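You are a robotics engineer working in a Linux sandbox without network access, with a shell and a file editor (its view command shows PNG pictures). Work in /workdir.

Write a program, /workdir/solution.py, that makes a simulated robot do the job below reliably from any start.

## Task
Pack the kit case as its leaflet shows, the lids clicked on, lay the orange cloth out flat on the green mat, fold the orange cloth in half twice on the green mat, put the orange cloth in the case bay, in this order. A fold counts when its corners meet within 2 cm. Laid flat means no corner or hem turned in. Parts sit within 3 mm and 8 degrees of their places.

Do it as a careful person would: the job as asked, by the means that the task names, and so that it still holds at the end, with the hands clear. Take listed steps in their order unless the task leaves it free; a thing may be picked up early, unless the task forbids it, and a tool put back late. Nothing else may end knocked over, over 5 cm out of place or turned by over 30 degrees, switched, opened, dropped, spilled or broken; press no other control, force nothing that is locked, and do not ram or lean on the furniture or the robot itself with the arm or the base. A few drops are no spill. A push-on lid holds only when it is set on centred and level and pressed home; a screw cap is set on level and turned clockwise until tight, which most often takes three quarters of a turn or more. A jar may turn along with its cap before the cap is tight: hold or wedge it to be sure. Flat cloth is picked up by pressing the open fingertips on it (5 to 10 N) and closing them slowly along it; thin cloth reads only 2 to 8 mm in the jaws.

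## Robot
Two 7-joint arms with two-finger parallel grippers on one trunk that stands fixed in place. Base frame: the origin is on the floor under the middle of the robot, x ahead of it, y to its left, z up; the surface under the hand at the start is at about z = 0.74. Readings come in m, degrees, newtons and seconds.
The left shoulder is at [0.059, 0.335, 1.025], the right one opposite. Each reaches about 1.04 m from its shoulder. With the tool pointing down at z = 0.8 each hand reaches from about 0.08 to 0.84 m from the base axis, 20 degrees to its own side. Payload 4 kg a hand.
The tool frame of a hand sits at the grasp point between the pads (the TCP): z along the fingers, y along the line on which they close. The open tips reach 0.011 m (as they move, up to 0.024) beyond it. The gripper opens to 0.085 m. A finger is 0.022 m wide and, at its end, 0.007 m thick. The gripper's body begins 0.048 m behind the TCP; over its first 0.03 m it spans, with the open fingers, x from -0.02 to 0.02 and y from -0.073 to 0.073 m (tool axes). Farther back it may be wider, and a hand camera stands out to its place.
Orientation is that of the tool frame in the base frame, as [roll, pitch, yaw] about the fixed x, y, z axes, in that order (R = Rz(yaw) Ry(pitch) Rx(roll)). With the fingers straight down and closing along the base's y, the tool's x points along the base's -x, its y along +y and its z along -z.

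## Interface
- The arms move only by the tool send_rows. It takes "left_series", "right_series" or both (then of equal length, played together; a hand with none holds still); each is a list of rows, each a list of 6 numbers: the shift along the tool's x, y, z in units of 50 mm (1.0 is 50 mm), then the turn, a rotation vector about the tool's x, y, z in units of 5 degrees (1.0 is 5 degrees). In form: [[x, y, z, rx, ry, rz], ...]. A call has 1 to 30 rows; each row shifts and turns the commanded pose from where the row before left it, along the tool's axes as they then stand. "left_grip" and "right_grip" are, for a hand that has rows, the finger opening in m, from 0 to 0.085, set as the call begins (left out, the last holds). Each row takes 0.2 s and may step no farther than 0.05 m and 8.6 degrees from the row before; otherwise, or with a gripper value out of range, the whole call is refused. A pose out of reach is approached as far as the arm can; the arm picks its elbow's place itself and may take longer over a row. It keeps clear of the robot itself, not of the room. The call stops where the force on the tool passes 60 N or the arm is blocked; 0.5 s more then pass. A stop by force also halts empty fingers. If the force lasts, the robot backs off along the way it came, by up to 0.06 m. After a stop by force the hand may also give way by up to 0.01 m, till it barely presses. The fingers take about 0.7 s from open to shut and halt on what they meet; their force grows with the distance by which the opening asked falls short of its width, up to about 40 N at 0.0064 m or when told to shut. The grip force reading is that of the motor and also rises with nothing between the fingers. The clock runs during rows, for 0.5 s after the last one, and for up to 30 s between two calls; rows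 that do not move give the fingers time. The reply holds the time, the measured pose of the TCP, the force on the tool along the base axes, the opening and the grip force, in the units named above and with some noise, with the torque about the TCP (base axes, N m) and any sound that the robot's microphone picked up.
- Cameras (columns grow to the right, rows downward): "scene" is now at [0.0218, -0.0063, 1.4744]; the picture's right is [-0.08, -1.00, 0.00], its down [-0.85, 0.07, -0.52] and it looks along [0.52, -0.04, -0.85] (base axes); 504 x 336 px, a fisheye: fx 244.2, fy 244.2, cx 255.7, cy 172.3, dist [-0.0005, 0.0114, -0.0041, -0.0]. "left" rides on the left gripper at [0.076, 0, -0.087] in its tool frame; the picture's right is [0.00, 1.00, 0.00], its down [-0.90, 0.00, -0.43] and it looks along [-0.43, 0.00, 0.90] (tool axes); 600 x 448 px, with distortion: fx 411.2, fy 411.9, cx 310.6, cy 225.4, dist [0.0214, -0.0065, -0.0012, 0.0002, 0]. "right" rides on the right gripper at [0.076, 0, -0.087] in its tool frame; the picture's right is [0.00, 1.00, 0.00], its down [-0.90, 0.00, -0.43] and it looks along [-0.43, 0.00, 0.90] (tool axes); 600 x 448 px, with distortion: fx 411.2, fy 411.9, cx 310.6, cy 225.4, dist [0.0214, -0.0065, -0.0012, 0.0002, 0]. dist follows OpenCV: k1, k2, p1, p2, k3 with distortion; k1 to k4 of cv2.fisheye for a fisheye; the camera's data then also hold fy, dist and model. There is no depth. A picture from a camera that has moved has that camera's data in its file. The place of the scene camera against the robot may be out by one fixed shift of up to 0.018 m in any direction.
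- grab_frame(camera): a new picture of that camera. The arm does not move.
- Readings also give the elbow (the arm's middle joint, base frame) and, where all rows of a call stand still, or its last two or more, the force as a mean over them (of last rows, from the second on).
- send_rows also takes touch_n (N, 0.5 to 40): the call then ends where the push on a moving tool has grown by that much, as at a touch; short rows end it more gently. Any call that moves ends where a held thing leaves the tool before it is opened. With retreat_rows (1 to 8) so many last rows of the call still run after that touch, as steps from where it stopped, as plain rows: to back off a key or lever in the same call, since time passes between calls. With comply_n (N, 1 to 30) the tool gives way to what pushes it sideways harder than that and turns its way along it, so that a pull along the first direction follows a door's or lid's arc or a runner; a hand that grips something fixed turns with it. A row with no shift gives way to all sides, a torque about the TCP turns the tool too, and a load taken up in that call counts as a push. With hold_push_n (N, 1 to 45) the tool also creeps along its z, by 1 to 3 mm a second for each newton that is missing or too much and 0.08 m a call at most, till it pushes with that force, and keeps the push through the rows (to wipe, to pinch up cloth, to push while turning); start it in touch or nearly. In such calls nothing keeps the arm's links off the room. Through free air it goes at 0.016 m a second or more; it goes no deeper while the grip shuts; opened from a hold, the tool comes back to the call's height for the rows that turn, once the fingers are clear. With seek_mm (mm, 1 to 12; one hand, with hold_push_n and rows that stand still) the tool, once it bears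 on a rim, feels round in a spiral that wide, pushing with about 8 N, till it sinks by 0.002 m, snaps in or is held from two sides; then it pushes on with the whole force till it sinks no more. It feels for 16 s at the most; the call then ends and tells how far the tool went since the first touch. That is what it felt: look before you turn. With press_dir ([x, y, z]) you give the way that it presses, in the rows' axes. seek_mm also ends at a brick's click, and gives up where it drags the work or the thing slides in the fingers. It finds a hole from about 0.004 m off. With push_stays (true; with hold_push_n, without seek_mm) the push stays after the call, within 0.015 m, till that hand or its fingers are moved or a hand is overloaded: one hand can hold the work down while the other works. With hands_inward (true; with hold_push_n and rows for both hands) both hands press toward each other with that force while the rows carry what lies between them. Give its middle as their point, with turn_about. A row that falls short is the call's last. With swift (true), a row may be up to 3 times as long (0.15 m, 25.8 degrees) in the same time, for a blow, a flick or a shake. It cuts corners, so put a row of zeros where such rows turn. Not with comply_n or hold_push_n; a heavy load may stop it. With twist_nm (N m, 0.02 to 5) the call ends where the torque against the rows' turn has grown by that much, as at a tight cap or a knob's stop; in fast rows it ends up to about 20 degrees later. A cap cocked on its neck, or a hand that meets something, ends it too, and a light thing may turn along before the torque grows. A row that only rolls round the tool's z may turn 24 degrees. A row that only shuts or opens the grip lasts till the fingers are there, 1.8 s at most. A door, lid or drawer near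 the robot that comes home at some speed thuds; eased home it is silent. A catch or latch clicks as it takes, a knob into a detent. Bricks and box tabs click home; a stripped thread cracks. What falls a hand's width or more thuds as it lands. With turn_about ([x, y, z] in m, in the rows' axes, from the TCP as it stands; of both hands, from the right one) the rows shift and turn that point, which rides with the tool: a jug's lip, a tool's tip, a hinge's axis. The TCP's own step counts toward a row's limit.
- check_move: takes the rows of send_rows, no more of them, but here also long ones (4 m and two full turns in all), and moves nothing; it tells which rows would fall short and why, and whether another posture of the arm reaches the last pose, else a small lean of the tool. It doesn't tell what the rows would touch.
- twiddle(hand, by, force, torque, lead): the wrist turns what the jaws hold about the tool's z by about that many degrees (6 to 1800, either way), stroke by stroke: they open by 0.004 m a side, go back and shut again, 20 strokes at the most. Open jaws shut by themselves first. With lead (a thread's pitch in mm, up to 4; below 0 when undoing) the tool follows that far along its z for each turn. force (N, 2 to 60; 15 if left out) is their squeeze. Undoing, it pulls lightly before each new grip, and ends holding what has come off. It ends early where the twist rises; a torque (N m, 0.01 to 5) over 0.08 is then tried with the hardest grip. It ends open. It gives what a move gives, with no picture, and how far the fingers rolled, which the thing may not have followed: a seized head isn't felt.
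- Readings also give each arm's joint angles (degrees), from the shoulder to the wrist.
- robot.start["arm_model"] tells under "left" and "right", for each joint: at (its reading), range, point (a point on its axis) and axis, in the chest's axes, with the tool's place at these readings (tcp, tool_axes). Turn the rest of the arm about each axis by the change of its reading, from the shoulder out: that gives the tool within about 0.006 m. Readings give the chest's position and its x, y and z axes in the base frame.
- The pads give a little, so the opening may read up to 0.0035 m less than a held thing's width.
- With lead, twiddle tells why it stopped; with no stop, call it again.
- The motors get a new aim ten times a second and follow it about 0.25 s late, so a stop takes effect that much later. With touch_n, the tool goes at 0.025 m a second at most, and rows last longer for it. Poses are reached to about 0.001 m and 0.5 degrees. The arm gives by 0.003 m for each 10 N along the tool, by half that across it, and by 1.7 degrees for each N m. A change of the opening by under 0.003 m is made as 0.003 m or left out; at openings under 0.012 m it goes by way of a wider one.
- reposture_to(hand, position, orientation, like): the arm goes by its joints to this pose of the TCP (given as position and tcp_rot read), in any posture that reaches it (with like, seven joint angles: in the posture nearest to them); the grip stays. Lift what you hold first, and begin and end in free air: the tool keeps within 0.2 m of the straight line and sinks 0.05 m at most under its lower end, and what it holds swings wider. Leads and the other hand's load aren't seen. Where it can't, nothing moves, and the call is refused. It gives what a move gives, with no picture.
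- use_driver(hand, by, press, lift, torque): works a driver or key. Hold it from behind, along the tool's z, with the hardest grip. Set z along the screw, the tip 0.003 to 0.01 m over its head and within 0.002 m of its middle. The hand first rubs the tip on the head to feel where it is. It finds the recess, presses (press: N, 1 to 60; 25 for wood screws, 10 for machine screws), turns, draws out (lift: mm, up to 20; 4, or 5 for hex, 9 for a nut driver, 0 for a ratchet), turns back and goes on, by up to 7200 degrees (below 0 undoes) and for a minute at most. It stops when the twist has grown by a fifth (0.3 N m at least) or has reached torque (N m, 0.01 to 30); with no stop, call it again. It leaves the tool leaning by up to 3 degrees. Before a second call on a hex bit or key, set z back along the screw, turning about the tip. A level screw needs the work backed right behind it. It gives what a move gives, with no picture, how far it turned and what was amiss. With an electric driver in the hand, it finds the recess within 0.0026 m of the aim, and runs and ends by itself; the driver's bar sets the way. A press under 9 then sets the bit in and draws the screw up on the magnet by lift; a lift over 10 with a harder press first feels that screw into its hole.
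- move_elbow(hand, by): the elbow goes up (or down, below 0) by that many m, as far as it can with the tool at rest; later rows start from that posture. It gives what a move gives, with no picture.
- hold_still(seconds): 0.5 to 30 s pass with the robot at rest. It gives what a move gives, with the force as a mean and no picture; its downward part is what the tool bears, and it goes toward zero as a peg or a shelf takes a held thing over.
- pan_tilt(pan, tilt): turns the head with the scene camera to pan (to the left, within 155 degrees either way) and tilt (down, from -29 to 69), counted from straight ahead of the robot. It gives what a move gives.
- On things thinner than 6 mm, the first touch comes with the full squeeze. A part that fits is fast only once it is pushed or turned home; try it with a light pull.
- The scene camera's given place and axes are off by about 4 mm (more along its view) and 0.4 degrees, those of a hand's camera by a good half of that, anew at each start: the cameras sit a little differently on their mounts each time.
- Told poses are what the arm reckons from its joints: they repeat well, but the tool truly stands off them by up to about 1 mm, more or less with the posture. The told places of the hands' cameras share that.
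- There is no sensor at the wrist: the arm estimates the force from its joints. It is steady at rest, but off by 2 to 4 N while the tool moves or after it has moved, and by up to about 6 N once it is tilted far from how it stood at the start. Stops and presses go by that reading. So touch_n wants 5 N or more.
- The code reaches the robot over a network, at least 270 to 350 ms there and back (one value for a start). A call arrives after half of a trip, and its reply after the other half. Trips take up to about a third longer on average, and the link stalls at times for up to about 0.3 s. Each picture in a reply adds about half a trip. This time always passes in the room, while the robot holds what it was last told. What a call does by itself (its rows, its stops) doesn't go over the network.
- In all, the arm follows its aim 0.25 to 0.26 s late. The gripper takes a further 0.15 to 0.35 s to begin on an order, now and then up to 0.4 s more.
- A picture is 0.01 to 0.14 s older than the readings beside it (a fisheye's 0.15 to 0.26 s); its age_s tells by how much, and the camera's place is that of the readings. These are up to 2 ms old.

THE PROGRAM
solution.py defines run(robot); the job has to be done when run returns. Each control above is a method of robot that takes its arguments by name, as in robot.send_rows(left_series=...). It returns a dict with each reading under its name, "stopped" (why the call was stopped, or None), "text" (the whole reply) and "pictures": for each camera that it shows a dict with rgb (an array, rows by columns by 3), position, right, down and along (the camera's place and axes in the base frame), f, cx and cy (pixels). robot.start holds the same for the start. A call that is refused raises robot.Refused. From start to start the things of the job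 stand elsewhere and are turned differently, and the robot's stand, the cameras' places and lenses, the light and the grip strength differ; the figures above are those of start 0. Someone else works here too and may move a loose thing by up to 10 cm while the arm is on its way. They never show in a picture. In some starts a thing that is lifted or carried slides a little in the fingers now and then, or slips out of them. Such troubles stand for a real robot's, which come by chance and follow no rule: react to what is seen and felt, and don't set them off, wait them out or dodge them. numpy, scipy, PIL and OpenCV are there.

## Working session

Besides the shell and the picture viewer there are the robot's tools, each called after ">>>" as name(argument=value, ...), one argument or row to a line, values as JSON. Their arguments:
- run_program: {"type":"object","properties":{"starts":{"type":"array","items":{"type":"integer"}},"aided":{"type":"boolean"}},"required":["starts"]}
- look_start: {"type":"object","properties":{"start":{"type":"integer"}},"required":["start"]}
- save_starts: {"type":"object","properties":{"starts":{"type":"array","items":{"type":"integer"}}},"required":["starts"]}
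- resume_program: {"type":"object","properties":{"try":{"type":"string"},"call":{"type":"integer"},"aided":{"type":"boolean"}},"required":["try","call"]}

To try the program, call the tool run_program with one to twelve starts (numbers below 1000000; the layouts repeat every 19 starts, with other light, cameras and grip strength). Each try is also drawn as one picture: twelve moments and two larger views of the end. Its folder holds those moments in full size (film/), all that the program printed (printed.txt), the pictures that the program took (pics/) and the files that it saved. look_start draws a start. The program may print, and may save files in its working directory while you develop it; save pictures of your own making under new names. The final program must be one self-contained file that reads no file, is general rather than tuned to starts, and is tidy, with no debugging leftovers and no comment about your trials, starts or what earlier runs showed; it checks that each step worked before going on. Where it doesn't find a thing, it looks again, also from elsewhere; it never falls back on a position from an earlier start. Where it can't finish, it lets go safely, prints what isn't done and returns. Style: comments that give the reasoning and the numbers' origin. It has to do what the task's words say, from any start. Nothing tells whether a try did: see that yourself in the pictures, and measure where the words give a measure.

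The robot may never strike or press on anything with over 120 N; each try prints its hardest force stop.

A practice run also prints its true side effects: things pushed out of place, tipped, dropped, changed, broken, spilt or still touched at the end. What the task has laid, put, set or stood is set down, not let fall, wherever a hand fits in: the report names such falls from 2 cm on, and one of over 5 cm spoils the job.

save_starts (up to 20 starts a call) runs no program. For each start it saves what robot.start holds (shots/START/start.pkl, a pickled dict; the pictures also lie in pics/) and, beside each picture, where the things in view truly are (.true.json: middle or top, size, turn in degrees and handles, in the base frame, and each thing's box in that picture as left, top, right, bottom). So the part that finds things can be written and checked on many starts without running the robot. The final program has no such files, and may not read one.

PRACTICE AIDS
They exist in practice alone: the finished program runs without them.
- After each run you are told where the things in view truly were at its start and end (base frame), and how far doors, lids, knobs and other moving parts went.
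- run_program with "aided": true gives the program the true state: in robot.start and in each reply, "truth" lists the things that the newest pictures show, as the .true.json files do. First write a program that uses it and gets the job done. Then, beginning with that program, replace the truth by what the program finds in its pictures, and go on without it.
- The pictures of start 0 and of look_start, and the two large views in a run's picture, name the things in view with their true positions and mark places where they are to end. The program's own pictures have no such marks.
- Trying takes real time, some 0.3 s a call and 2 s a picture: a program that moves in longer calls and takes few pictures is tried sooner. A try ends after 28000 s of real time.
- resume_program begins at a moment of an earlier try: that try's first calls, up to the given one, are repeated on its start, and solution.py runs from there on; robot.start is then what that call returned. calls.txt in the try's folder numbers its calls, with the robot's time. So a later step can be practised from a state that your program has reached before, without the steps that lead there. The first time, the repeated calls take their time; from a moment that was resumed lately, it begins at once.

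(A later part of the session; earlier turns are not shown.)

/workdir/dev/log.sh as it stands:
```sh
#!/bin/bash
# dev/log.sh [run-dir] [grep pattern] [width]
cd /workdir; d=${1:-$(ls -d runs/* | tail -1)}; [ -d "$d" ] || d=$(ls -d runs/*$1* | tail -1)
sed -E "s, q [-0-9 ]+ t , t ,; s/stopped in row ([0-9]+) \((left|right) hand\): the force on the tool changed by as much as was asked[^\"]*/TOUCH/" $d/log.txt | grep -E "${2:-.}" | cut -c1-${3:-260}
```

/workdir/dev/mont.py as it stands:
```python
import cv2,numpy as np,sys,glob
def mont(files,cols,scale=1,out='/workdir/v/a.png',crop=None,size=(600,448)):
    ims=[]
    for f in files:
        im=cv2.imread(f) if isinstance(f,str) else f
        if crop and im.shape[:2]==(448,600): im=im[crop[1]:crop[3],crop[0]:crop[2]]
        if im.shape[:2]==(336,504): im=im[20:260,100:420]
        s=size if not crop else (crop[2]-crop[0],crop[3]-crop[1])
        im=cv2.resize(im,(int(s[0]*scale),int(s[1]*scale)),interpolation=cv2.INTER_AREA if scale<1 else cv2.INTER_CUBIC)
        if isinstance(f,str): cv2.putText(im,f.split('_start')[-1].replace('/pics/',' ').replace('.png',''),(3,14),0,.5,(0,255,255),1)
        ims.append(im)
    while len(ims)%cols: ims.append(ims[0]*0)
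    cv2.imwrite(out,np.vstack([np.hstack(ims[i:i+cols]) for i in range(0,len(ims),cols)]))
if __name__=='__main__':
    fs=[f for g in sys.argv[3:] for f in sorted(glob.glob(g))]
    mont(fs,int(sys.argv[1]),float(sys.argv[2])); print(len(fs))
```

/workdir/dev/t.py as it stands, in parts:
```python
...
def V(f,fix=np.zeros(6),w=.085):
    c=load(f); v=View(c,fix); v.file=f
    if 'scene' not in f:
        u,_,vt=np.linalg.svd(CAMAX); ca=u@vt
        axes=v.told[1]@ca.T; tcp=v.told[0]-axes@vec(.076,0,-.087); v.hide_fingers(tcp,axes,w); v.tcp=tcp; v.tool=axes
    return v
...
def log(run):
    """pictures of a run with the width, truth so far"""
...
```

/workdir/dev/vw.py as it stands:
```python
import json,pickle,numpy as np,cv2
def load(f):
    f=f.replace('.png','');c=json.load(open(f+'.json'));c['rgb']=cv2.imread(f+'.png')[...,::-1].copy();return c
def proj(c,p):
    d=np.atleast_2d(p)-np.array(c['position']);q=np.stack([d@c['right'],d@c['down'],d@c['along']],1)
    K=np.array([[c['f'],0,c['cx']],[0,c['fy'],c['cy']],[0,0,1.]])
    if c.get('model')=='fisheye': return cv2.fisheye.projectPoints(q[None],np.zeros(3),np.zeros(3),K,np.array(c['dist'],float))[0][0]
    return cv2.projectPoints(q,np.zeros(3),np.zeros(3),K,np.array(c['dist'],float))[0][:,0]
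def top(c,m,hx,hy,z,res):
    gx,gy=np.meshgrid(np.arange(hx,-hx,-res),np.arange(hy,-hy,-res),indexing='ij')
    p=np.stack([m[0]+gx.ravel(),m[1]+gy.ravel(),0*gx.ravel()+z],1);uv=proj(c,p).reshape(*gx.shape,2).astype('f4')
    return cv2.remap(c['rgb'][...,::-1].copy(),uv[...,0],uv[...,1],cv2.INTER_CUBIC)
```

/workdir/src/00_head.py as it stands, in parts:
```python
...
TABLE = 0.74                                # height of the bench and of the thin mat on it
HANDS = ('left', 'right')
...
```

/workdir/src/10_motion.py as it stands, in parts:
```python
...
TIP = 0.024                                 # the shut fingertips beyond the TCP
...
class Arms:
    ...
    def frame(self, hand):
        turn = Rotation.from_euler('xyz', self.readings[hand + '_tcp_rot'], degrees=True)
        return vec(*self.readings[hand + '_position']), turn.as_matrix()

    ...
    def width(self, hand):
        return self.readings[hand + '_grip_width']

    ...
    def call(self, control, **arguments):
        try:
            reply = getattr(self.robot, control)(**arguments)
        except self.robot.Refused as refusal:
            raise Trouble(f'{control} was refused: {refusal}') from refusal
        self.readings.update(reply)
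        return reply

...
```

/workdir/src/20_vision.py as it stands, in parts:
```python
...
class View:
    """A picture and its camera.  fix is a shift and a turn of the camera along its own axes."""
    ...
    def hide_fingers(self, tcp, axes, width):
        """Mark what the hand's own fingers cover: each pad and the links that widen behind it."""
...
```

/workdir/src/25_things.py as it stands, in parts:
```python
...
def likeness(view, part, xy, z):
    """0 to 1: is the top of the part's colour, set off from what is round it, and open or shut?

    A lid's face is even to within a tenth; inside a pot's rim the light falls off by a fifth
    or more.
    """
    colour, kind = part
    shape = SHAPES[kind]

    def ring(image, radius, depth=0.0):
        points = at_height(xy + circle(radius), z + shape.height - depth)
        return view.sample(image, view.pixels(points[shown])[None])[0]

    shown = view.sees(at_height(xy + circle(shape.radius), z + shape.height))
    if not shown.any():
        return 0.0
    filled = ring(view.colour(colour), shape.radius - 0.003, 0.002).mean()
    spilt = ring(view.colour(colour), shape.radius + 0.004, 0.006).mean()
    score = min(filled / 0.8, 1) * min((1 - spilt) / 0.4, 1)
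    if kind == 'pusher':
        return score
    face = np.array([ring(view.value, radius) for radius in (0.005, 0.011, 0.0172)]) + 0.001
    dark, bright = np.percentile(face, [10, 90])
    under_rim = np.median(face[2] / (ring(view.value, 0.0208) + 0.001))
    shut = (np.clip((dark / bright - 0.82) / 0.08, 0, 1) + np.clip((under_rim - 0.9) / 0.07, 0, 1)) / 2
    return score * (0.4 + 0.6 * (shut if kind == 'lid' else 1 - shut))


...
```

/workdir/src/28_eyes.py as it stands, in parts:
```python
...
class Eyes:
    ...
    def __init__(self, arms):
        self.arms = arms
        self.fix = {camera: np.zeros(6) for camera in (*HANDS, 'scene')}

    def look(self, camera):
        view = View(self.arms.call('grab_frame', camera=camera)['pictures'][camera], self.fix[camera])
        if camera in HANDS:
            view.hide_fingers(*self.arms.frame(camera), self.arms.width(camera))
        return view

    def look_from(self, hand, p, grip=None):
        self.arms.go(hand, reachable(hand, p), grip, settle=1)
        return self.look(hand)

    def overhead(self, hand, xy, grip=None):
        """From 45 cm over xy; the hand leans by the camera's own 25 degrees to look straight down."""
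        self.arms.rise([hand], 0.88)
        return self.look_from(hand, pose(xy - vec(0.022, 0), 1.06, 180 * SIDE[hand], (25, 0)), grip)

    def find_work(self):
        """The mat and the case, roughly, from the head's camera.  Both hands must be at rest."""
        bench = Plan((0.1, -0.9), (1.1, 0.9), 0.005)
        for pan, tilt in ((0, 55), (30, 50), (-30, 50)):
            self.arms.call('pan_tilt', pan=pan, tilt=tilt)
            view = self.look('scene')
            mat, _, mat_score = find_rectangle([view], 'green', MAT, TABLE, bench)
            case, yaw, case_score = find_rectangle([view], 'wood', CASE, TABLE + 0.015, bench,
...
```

```bash
cd /workdir; for d in runs/027*; do echo $d; dev/log.sh $d "^(HELD|INSERT|SEATED|PRESS|TROUBLE|PACKED|ORDER)" | sed -E "s/\('([a-z])[a-z]+', '([a-z]+)'\)/\1\2/; s/ +/ /g" | tr '\n' ';' | sed 's/;HELD/\nHELD/g'; echo; done
```

```text
runs/027_start20
ORDER ('red', 'yellow', 'blue')
HELD rpot [ 1.2 -1.1 21.9] [ 0.2 0.2 -0.7] 0.0 0.8;INSERT rpot -0.1 False;SEATED rpot [0.4 0.7] 0.82 0.79
HELD ypot [ 1.3 -0.6 20.3] [-1.4 -0.3 0.4] 0.3 0.81;INSERT ypot -0.3 False;SEATED ypot [0.6 0.2] 0.88 0.8
HELD bpot [ 0.2 -0.5 21.4] [-0.9 -0.8 0.6] 0.0 0.75;INSERT bpot -0.5 False;SEATED bpot [0.8 1. ] 0.86 0.78
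HELD rlid [ 2.4 -0.8 6.7] [ 0.1 -0.1 -0.2] 0.3 0.76;INSERT rlid -0.6 True;SEATED rlid [0.9 1.3] 0.67 0.78
HELD ylid [ 0.8 -0.8 6.8] [ 0.3 0.1 -0.5] -0.7 0.71;INSERT ylid -0.6 True;SEATED ylid [0.6 1.7] 0.79 0.77
HELD blid [ 1.2 -0.5 6.9] [-0.2 0. 0.1] -0.3 0.76;INSERT blid -0.5 True;SEATED blid [0.7 1.9] 0.78 0.78
HELD dpusher [ 1.1 -0.7 32.5] [-1.1 0.1 0.4] 0.0 0.67;INSERT dpusher 0.1 False;SEATED dpusher [ 0.4 -1.9] 0.09 0.73;TROUBLE the dark pusher does not sit right;TROUBLE the dark pusher is not to be found;TROUBLE the dark pusher is not to be found;PACKED 6;
runs/027_start27
ORDER ('red', 'yellow', 'blue')
HELD rpot [-0.6 -0.7 21.5] [ 0.1 0.3 -0.3] 0.0 0.8;INSERT rpot 0.2 False;SEATED rpot [-0.1 0.2] 0.83 0.8
HELD ypot [-0.1 -0.6 21.4] [-0.4 0. -0.2] 0.0 0.82;INSERT ypot -0.1 False;SEATED ypot [0.6 0.2] 0.88 0.8
HELD bpot [-0.1 -1.2 21. ] [-0.9 0.2 -0.2] 0.0 0.76;INSERT bpot 0.1 False;SEATED bpot [0. 1.6] 0.88 0.8
HELD rlid [ 0.7 -0.4 6.6] [-0. -0.1 -0.5] -0.7 0.77;INSERT rlid -0.5 True;SEATED rlid [0.6 0.7] 0.74 0.78
HELD ylid [ 0.8 -0.5 6. ] [-0.6 -0.2 0.4] -0.7 0.78;INSERT ylid -0.5 True;SEATED ylid [ 0.6 -0.3] 0.8 0.78
HELD blid [ 0.4 -0.3 6.3] [-0.6 -0.3 -0.1] -0.7 0.78;INSERT blid -0.6 True;SEATED blid [0.4 1.4] 0.74 0.79
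HELD dpusher [-0.7 -0.6 31.2] [ 0.2 -0. 0. ] 0.0 0.68;INSERT dpusher -0.2 False;SEATED dpusher [ 0.1 -1.4] 0.0 0.73;TROUBLE the dark pusher does not sit right;TROUBLE the dark pusher is not to be found;TROUBLE the dark pusher is not to be found;PACKED 6;
runs/027_start29
ORDER ('red', 'yellow', 'blue')
HELD rpot [ 1.7 -0.6 21.6] [-1.2 0.2 -0.6] -0.3 0.8;INSERT rpot 0.4 False;SEATED rpot [ 0.1 -0.7] 0.81 0.79
HELD ypot [-0.1 0. 21.7] [ 0. -0.3 0. ] 0.3 0.8;INSERT ypot -0.0 False;SEATED ypot [0.4 0.1] 0.88 0.8
HELD bpot [ 0.4 -0.9 21. ] [ 0.2 0.2 -0. ] 0.0 0.71;INSERT bpot 0.0 False;SEATED bpot [0.7 1. ] 0.88 0.78
HELD rlid [ 1.7 -0.9 7.6] [ 0.8 0.7 -0.9] 1.0 0.77;INSERT rlid 0.6 True;SEATED rlid [1.1 1.1] 0.65 0.77
HELD ylid [ 0.2 -0.7 6.4] [ 0.9 0.2 -0.7] 0.7 0.76;INSERT ylid -0.5 True;SEATED ylid [0.8 1.2] 0.77 0.78
HELD blid [ 1.1 -0.5 7.1] [-1. -0.2 1. ] -0.3 0.74;INSERT blid -1.3 True;SEATED blid [0.8 2.1] 0.76 0.78
HELD dpusher [ 1.2 -0.7 32.3] [ 0.3 0. -0.2] 0.0 0.68;INSERT dpusher -0.1 False;SEATED dpusher [ 0.7 -2. ] 0.0 0.72;TROUBLE the dark pusher does not sit right;TROUBLE the dark pusher is not to be found;TROUBLE the dark pusher is not to be found;PACKED 6;
runs/027_start32
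ORDER ('red', 'yellow', 'blue')
HELD rpot [ 0.4 0.2 21.6] [-0.5 0.4 -0.7] -1.0 0.78;INSERT rpot 0.0 False;SEATED rpot [ 0.3 -0.6] 0.83 0.78
HELD ypot [ 0.5 -0.4 21.9] [-0.3 1.1 0.8] 0.3 0.79;INSERT ypot -0.7 False;SEATED ypot [0.3 0.7] 0.88 0.79
HELD bpot [ 0.5 -0.3 21.7] [-0.8 0.7 -0.3] -0.7 0.69;INSERT bpot -0.2 False;SEATED bpot [0.8 1. ] 0.89 0.79
HELD rlid [1. 0.4 6.4] [ 0.6 -0.4 -0.2] 1.0 0.77;INSERT rlid -0.8 True;SEATED rlid [ 0.1 -0.3] 0.74 0.77
HELD ylid [1.6 0.4 6.9] [ 0.2 0.3 -0.9] -0.7 0.76;INSERT ylid -0.5 True;SEATED ylid [0.3 1.8] 0.81 0.77
HELD blid [1.3 0.2 6.6] [-0.2 -0.2 -0.4] -0.3 0.76;INSERT blid -0.3 True;SEATED blid [0.7 1.9] 0.84 0.78
HELD dpusher [-0.8 -0.3 32.6] [-0.4 0.8 0.4] 0.3 0.7;INSERT dpusher -0.8 False;SEATED dpusher [-0.2 -0.8] 0.03 0.73;TROUBLE the dark pusher does not sit right;TROUBLE the dark pusher is not to be found;TROUBLE the dark pusher is not to be found;PACKED 6;
```

```bash
cd /workdir; cat > dev/t10.py <<'EOF'
exec(open('/workdir/dev/t.py').read())
for run in ('027_start20','027_start32'):
    L=log(run); R=[]
    for e in L[1:]:
        v=V(e['file']); tip=v.tcp+TIP*v.tool[:,2]; R.append([*(tip-e['pose'][:3])*1000,*(tip-e['pose'][:3])@v.tool*1000,e['pose'][3],e['pose'][2]])
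    R=np.array(R); print(run); print(R[[0,1,2,3,9,10,11,12,13,14,15,16,21,22,23,24]].round(1)); print(R[:,:6].mean(0),R[:,:6].std(0))
EOF
python3 dev/t10.py
```

```text
027_start20
[[  0.5   0.   -0.3   0.3  -0.1   0.4 180.    1.1]
 [  0.6   0.4  -0.3   0.6  -0.4   0.3 180.    0.9]
 [  0.9   0.7  -0.   -0.7  -0.9   0.   90.    0.9]
 [  0.6  -0.   -0.2   0.1   0.6   0.2 260.    0.9]
 [  1.    0.5   0.   -0.6  -1.   -0.   90.    0.8]
 [  0.9   0.6  -0.2  -0.6  -0.9   0.2  90.    0.8]
 [  0.6   0.5   0.1  -0.5  -0.6  -0.1  90.    0.8]
 [  0.9   0.2  -0.5  -0.2  -1.    0.5  90.    0.9]
 [  0.6   0.5  -0.3   0.4  -0.7   0.3 160.    0.8]
 [  0.7   0.6  -0.5   0.4  -0.8   0.5 160.    0.8]
 [  0.8   0.8  -0.3  -0.8  -0.8   0.3  90.    0.8]
 [  0.8   0.4  -0.4  -0.4  -0.8   0.4  90.    0.9]
 [  1.    0.3  -0.5  -0.3  -1.    0.5  90.    0.8]
 [  1.1   0.5  -0.4  -0.5  -1.1   0.4  90.    0.7]
 [  0.7   0.7  -0.3  -0.7  -0.7   0.3  90.    0.8]
 [  0.9   0.6  -0.6  -0.6  -0.9   0.6  90.    0.9]]
[ 0.7388  0.5217 -0.379   0.0722 -0.6424  0.5026] [0.1869 0.2842 0.2269 0.5067 0.3465 0.2855]
027_start32
[[ -0.3   0.9  -1.   -0.7  -0.9   0.8 180.    1.1]
 [ -0.6   0.7  -0.2  -0.6  -0.7   0.2 180.    0.9]
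 [ -0.2   1.1  -0.6  -1.1   0.2   0.6  90.    0.9]
 [ -0.4   0.5  -0.3   0.4  -0.5   0.3 260.    0.9]
 [ -0.8   0.6  -0.4  -0.9   0.4   0.4 120.    0.8]
 [ -0.6   0.8  -0.7  -1.    0.1   0.7 120.    0.8]
 [ -0.5   1.2  -0.4  -1.2   0.5   0.4  90.    0.8]
 [ -0.5   1.1  -0.9  -1.1   0.5   0.9  90.    0.9]
 [ -0.4   1.   -0.7  -1.   -0.4   0.6 130.    0.8]
 [ -0.2   1.   -0.4  -0.9  -0.4   0.4 130.    0.8]
 [ -1.    1.1  -0.4  -1.1   1.    0.3  90.    0.8]
 [ -0.4   1.   -0.4  -1.    0.4   0.4  90.    0.9]
 [  0.4   1.   -0.1  -1.   -0.4   0.1  90.    0.8]
 [ -0.3   0.9  -0.6  -0.9   0.3   0.6  90.    0.7]
 [  0.1   0.6  -0.2  -0.6  -0.1   0.2  90.    0.8]
 [ -0.1   1.   -0.5  -1.    0.1   0.5  90.    0.9]]
[-0.3712  0.9158 -0.5189 -0.7717 -0.4127  0.3977] [0.248  0.256  0.1816 0.2992 0.5893 0.2119]
```

```bash
cd /workdir; python3 - <<'EOF'
s=open('src/28_eyes.py').read()
s=s.replace("""        self.fix = {camera: np.zeros(6) for camera in (*HANDS, 'scene')}

    def look(self, camera):
        view = View(self.arms.call('grab_frame', camera=camera)['pictures'][camera], self.fix[camera])
        if camera in HANDS:
            view.hide_fingers(*self.arms.frame(camera), self.arms.width(camera))
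        return view
""","""        self.fix = {camera: np.zeros(6) for camera in (*HANDS, 'scene')}
        self.mounts = {hand: [] for hand in HANDS}

    def reading_offset(self, hand):
        \"\"\"The pose readings stand up to 1 mm off the frame in which the camera's place is told.

        That offset is fixed in the room while the mount turns with the hand, so pictures at
        several yaws tell them apart.
        \"\"\"
        model = [np.hstack([np.eye(3), axes]) for _, axes in self.mounts[hand]] + [0.5 * np.eye(3, 6)]
        told = [place for place, _ in self.mounts[hand]] + [np.zeros(3)]
        return np.linalg.lstsq(np.concatenate(model), np.concatenate(told), rcond=None)[0][:3]

    def look(self, camera):
        picture = dict(self.arms.call('grab_frame', camera=camera)['pictures'][camera])
        if camera not in HANDS:
            return View(picture)
        tcp, axes = self.arms.frame(camera)
        self.mounts[camera].append((picture['position'] - tcp, axes))
        picture['position'] = picture['position'] - self.reading_offset(camera)
        view = View(picture, self.fix[camera])
        view.hide_fingers(tcp, axes, self.arms.width(camera))
        return view
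""")
open('src/28_eyes.py','w').write(s)
s=open('src/25_things.py').read()
s=s.replace("""    score = min(filled / 0.8, 1) * min((1 - spilt) / 0.4, 1)
    if kind == 'pusher':
        return score
""","""    score = min(filled / 0.8, 1) * min((1 - spilt) / 0.4, 1)
    if kind == 'pusher':
        return score if z == TABLE else 1.0     # in the case it is brown on brown
""")
open('src/25_things.py','w').write(s)
EOF
cat dev/lib2.py; sed -n 1,200p dev/x15.py; cat dev/x16.py
```

```text
def bar(c,z,phi,w,tilt=0,inward=False,lim=0.715):
    u=dirv(phi); c=V(*c[:2])
    T={'left':P([*(c+w*u),z],180+phi,-tilt*u),'right':P([*(c-w*u),z],phi-(180 if inward else 360),tilt*u)}
    return {h:reach(h,T[h],lim=lim) for h in H}
def pinchN(b,A,w=0.05,f=9,z0=0.758):
    def T(z):
        return {h:np.r_[A[h][:2],z,A[h][3:]] for h in A}
    b.go2({h:reach(h,a,lim=0.72) for h,a in T(0.81).items()},{h:w for h in A},still=0)
    b.go2(T(z0),speed=0.12)
    for h in A: b.go(h,T(0.73)[h],touch_n=5,speed=0.025,still=0)
    b.play({h:[b.pose(h)]*2 for h in A},{h:0.009 for h in A},hold_push_n=f,tag='PINCH')
    b.play({h:[b.pose(h)]*2 for h in A},{h:0 for h in A},tag='PINCH')
    b.go2({h:b.pose(h)+np.r_[0,0,0.015,0,0,0] for h in A},speed=0.07,tag='GRIP')
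def bars(b,seq,**k): return b.play({h:[s[h] for s in seq] for h in H},**k)
def glide(b,f,n,**k): return bars(b,[f(t) for t in np.arange(1,n+1)/n],**k)
def land(b,end,d,hang,phi,w,slide=0.07,zend=0.75,**k):
    L=hang+slide; top=0.74+hang+0.01
    b.go2(bar(end-d*L,top+0.015,phi,w,**k),speed=0.15,still=3)
    glide(b,lambda t:bar(end-d*L*(1-t),zend+(top-zend)*(1-t)**1.15,phi,w,**k),16)
def letgo(b,hs,d,w=0.02):
    b.play({h:[b.pose(h)]*2 for h in hs},{h:w for h in hs})
    b.go2({h:reach(h,b.pose(h)+np.r_[d*0.01,0.07,0,0,0],lim=0.72) for h in hs},speed=0.1,still=0)
def over_edge(b,edge,y,hang,w,end,zend=0.75,**k):
    b.go2(bar(V(edge-0.045,y),0.76+hang,90,w,**k),speed=0.18,still=0)
    b.go2(bar(V(edge-0.04,y),0.79,90,w,**k),speed=0.15,still=0)
    b.go2(bar(V(edge+0.03,y),0.775,90,w,**k),speed=0.12,still=0)
    b.go2(bar(V(end-0.02,y),0.765,90,w,**k),speed=0.12,still=0)
    b.go2(bar(V(end,y),zend,90,w,**k),speed=0.1)
def run(robot):
    b=Bot(robot); b.look('right'); b.look('scene'); bay=V(*b.truth['case bay']['top'])
    C=b.corners(); xf=0.668; y=C[:,1].mean()+0.0875; w=0.0675
    def B(x,y,z,lx=0,lim=0.72,tilt=6):
        T=bar(V(x,y),z,90,w,tilt,lim=2)
        for h in H: T[h][4]+=lx
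        return {h:reach(h,T[h],lim=lim) for h in H}
    b.go2(bar(V(xf,y),0.92,90,w+0.04,10),speed=0.22,still=0)
    bite,op=0.034,0.040; x=xf-bite+op/2
    b.go2(B(x,y,0.81,-2),{h:op for h in H},still=0); b.go2(B(x,y,0.76,-2),speed=0.12)
    for h in H: b.go(h,B(x,y,0.73,-2)[h],touch_n=5,speed=0.025,still=0)
    b.play({h:[b.pose(h)]*3 for h in H},hold_push_n=7,tag='PINCH'); b.look('right')
    for g in (0.032,0.024,0.016,0.008,0):
        b.play({h:[b.pose(h)+V(-0.004,0,0,0,0,0)] for h in H},{h:g for h in H},tag='PINCH')
        if g==0.016: b.look('right')
    b.go2({h:b.pose(h)+np.r_[0,0,0.015,0,0,0] for h in H},speed=0.03,tag='GRIP')
    b.look('left'); b.look('right')
    b.go2(B(xf,y,0.96),speed=0.15,still=0,tag='GRIP'); b.look('scene')
    b.go2(B(xf-0.1,y,0.96),speed=0.15,still=3); b.look('scene')
def run(robot):
    b=Bot(robot); b.look('scene'); bay=V(*b.truth['case bay']['top'])
    w=0.0675
    def B(x,y,z,lx=0,lim=0.72,tilt=6):
        T=bar(V(x,y),z,90,w,tilt,lim=2)
        for h in H: T[h][4]+=lx
        return {h:reach(h,T[h],lim=lim) for h in H}
    x0=bay[0]-0.086+0.012; x1=bay[0]+0.086-0.045; y=bay[1]-0.015
    b.go2(B(x0,y,0.94),speed=0.15,still=3); b.look('scene')
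    b.go2(B(x0,y,0.86),speed=0.1)
    glide(b,lambda t:B(x0+(x1-x0)*t,y,0.757+0.103*(1-t)**0.9),12); b.look('scene'); b.look('right')
    b.play({h:[b.pose(h)]*2 for h in H},{h:0.03 for h in H},tag='GRIP');b.look('right')
    b.go2({h:reach(h,b.pose(h)+np.r_[0.01,0,0.07,0,0,0],lim=0.72) for h in H},speed=0.1,still=0);b.look('right')
    b.go2({'right':P([0.5,-0.2,1.0],-180),'left':reach('left',P([bay[0]-0.08,bay[1],0.95],180,(25,0)))},{h:0.085 for h in H}); b.look('left')
```

```bash
cd /workdir; cat dev/lib1.py | cut -c1-220; for n in 7 12; do echo "--- x$n"; cat dev/x$n.py | cut -c1-220; done; grep -l "def fold\|phi" dev/x*.py
```

```text
SH={'left':V(0.06,0.335,1.025),'right':V(0.06,-0.335,1.025)}; SG={'left':1,'right':-1}
ang=lambda d:np.degrees(np.arctan2(d[1],d[0]))
dirv=lambda a:V(np.cos(np.radians(a)),np.sin(np.radians(a)))
def span(h,a):
    p,R=frame(a); return np.linalg.norm(p-0.3095*R[:,2]-SH[h])
def reach(h,a,along=None,lim=0.70):
    a=a.copy(); u=unit((a[:3]-SH[h])[:2])
    if along is not None: u=along*np.sign(along@u)
    for k in range(50):
        if span(h,a)<=lim: break
        a[4:]+=u
    return a
def clear_mat(b):
    mat=V(*b.truth['green mat']['top']); bay=V(*b.truth['case bay']['top']); k=0
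    for n,t in list(b.truth.items()):
        if ('pot' in n or 'pusher' in n) and t['centre'][1]<mat[1]+0.23:
            c=t['centre']; z=t['foot_top_z'][1]-0.014-(0.01 if 'lid' not in n else 0)
            b.go('left',P([c[0],c[1],0.84],180),grip=0.07,speed=0.22); b.go('left',P([c[0],c[1],z],180)); b.grip('left',0.0); b.by('left',[0,0,0.1],still=0)
            q=bay+V(-0.04,0.07-0.07*k,0);k+=1
            b.go('left',reach('left',P([q[0],q[1],z+0.1],90),lim=0.73),still=0); b.go('left',P([q[0],q[1],z+0.007],90)); b.grip('left',0.06); b.by('left',[0,0,0.12],still=0)
def stance(b):
    for h in H:
        if b.last[h+'_joint angles'][6]<0:
            b.up(b.r.reposture_to(hand=h,position=[0.45,0.3*SG[h],1.05],orientation=[180,0,0],like=[0,15,0,90,0,70,0]));b.log(h,b.last,'repost')
    b.go2({h:P([0.42,0.30*SG[h],1.0],180*SG[h]) for h in H},speed=0.22)
def pinch(b,h,p,yaw,w=0.04,lean=None,f=7,zs=0.83,z0=0.752):
    a=P([p[0],p[1],0.74],yaw)
    if lean is None: a=reach(h,a,dirv(yaw),0.715)
    else: a[4:]=lean
    up=a.copy();up[2]=zs
    b.go(h,reach(h,up,lim=0.72),grip=w,still=0)
    a[2]=z0; b.go(h,a,speed=0.12)
    a[2]=0.73; b.go(h,a,touch_n=5,speed=0.025,still=0)
    return b.grip(h,0.0,n=2,hold_push_n=f,tag='PINCH')
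def overview(b,mat,h='right'):
    o='left' if h=='right' else 'right'
    b.go2({o:P([0.42,0.36*SG[o],0.98],180*SG[o]),h:reach(h,P([mat[0]-0.08,mat[1],1.06],180*SG[h],(25,0)))},{k:0.085 for k in H},speed=0.22)
    return b.look(h)
def both(b,x,y,z,w,yaws,lean=(0,0),speed=0.15,**k):
    return b.go2({h:reach(h,P([x,y+SG[h]*w,z],yaws[h],(lean[0],-SG[h]*lean[1]))) for h in H},speed=speed,**k)
def tip_pinch(b,h,c,a,bite=0.029,w=0.036,yaw=None,**k):
    d=dirv(a); yaw=SG[h]*270+a if yaw is None else yaw
    r=pinch(b,h,c[:2]+d*(bite-w/2),yaw,w=w,zs=0.80,**k)
    b.by(h,[0,0,0.008],grip=0.0,speed=0.05,tag='GRIP')
def release(b,hs,w=0.03,out=V(0.01,0,0.06)):
    b.play({h:[b.pose(h)]*2 for h in hs},{h:w for h in hs})
    b.go2({h:reach(h,b.pose(h)+np.r_[out,0,0,0]) for h in hs},speed=0.1,still=0)
def pair(b,pts,yaws,lean=(0,0),**k):
    return b.go2({h:reach(h,P(pts[h],yaws[h],(lean[0],-SG[h]*lean[1]))) for h in H},**k)
--- x7
def pinch2(b,pts,yaws,w=0.034,f=7,lean=(0,0)):
    T=lambda z:{h:reach(h,P([*pts[h][:2],z],yaws[h],(lean[0],-SG[h]*lean[1])),lim=0.72) for h in H}
    b.go2(T(0.80),{h:w for h in H},still=0)
    b.go2(T(0.754),speed=0.12)
    for h in H: b.go(h,T(0.73)[h],touch_n=5,speed=0.025,still=0)
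    b.play({h:[b.pose(h)]*2 for h in H},{h:0 for h in H},hold_push_n=f,tag='PINCH')
    b.go2({h:b.pose(h)+np.r_[0,0,0.008,0,0,0] for h in H},{h:0 for h in H},speed=0.05,tag='GRIP')
def run(robot):
    b=Bot(robot); b.look('right'); b.look('scene'); mat=V(*b.truth['green mat']['top'])
    edge=mat[0]-0.245; Y={'left':270,'right':-270}
    C=b.corners(); xm=C[:,0].mean(); y=C[:,1].mean(); w=0.1265-0.016
    pinch2(b,{h:V(xm,y+SG[h]*w) for h in H},Y)
    b.look('left');b.look('scene')
    both(b,xm,y,0.95,w,Y,(0,5),still=0);b.look('scene')
    both(b,xm-0.16,y,0.95,w,Y,(0,5),still=0)
    x0=xm-0.16
    paths={h:[P([x0+0.26*t,y+SG[h]*w,0.75+0.2*(1-t)**1.3],Y[h],(0,-SG[h]*5)) for t in np.linspace(0,1,16)[1:]] for h in H}
    b.play(paths);b.look('scene');b.look('left')
    release(b,H,w=0.02); b.look('left')
    overview(b,mat)
--- x12
def run(robot):
    b=Bot(robot); b.look('right'); b.look('scene'); bay=V(*b.truth['case bay']['top'])
    C=b.corners(); p=V(C[:,0].min()+0.063,C[:,1].mean()+0.175-0.032)
    b.go('right',P([0.42,-0.35,1.0],-180),still=0)
    pinchN(b,{'left':P([*p,0.74],180)},w=0.05,f=8,z0=0.764); b.look('left')
    b.go('left',P([*p,0.93],180),speed=0.15); b.look('scene')
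    at=lambda y,z:reach('left',P([bay[0],y,z],180),lim=0.72)
    y0=bay[1]-0.15; y1=bay[1]+0.07
    b.go('left',at(y0,0.94),speed=0.15); b.look('scene')
    b.play({'left':[at(y0+(y1-y0)*t,0.762+0.16*(1-t)**1.1) for t in np.arange(1,17)/16]+[at(y1,0.756)]}); b.look('scene'); b.look('left')
    b.grip('left',0.035,n=2); b.by('left',[0,0,0.08]); b.look('left')
    b.go('left',reach('left',P([bay[0]-0.08,bay[1],0.95],180,(25,0))),grip=0.085); b.look('left')
dev/x10.py
dev/x11.py
```

```bash
cd /workdir; ls; ls src dev runs; wc -l src/*.py
```

```text
dev
pics
runs
shots
solution.py
src
start0
v
dev:
heaps.py
hook.py
kin.py
lib0.py
lib1.py
lib2.py
log.sh
mont.py
show.sh
t.py
t1.py
t10.py
t2.py
t3.py
t4.py
t5.py
t6.py
t7.py
t8.py
t9.py
vw.py
x0.py
x1.py
x10.py
x11.py
x12.py
x13.py
x14.py
x15.py
x16.py
x2.py
x3.py
x4.py
x5.py
x6.py
x7.py
x8.py
x9.py
y1.py
y2.py
y3.py
y4.py

runs:
002_start0
003_start0
003_start2
003_start4
003_start9
004_start0
004_start2
005_start0
005_start2
006_start0
006_start4
006_start5
007_start5
008_start5
009_start5
010_start5
011_start5
012_start5
013_start5
014_start5
015_start5
016_start5
017_start5
018_start5
019_start5
020_start5
021_start5
022_start1
022_start10
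022_start3
022_start6
023_start1
024_start1
025_start1
026_start20
026_start22
026_start24
026_start26
027_start20
027_start27
027_start29
027_start32

src:
00_head.py
10_motion.py
20_vision.py
25_things.py
28_eyes.py
30_kit.py
   61 src/00_head.py
  158 src/10_motion.py
  246 src/20_vision.py
  193 src/25_things.py
   67 src/28_eyes.py
  233 src/30_kit.py
  958 total
```

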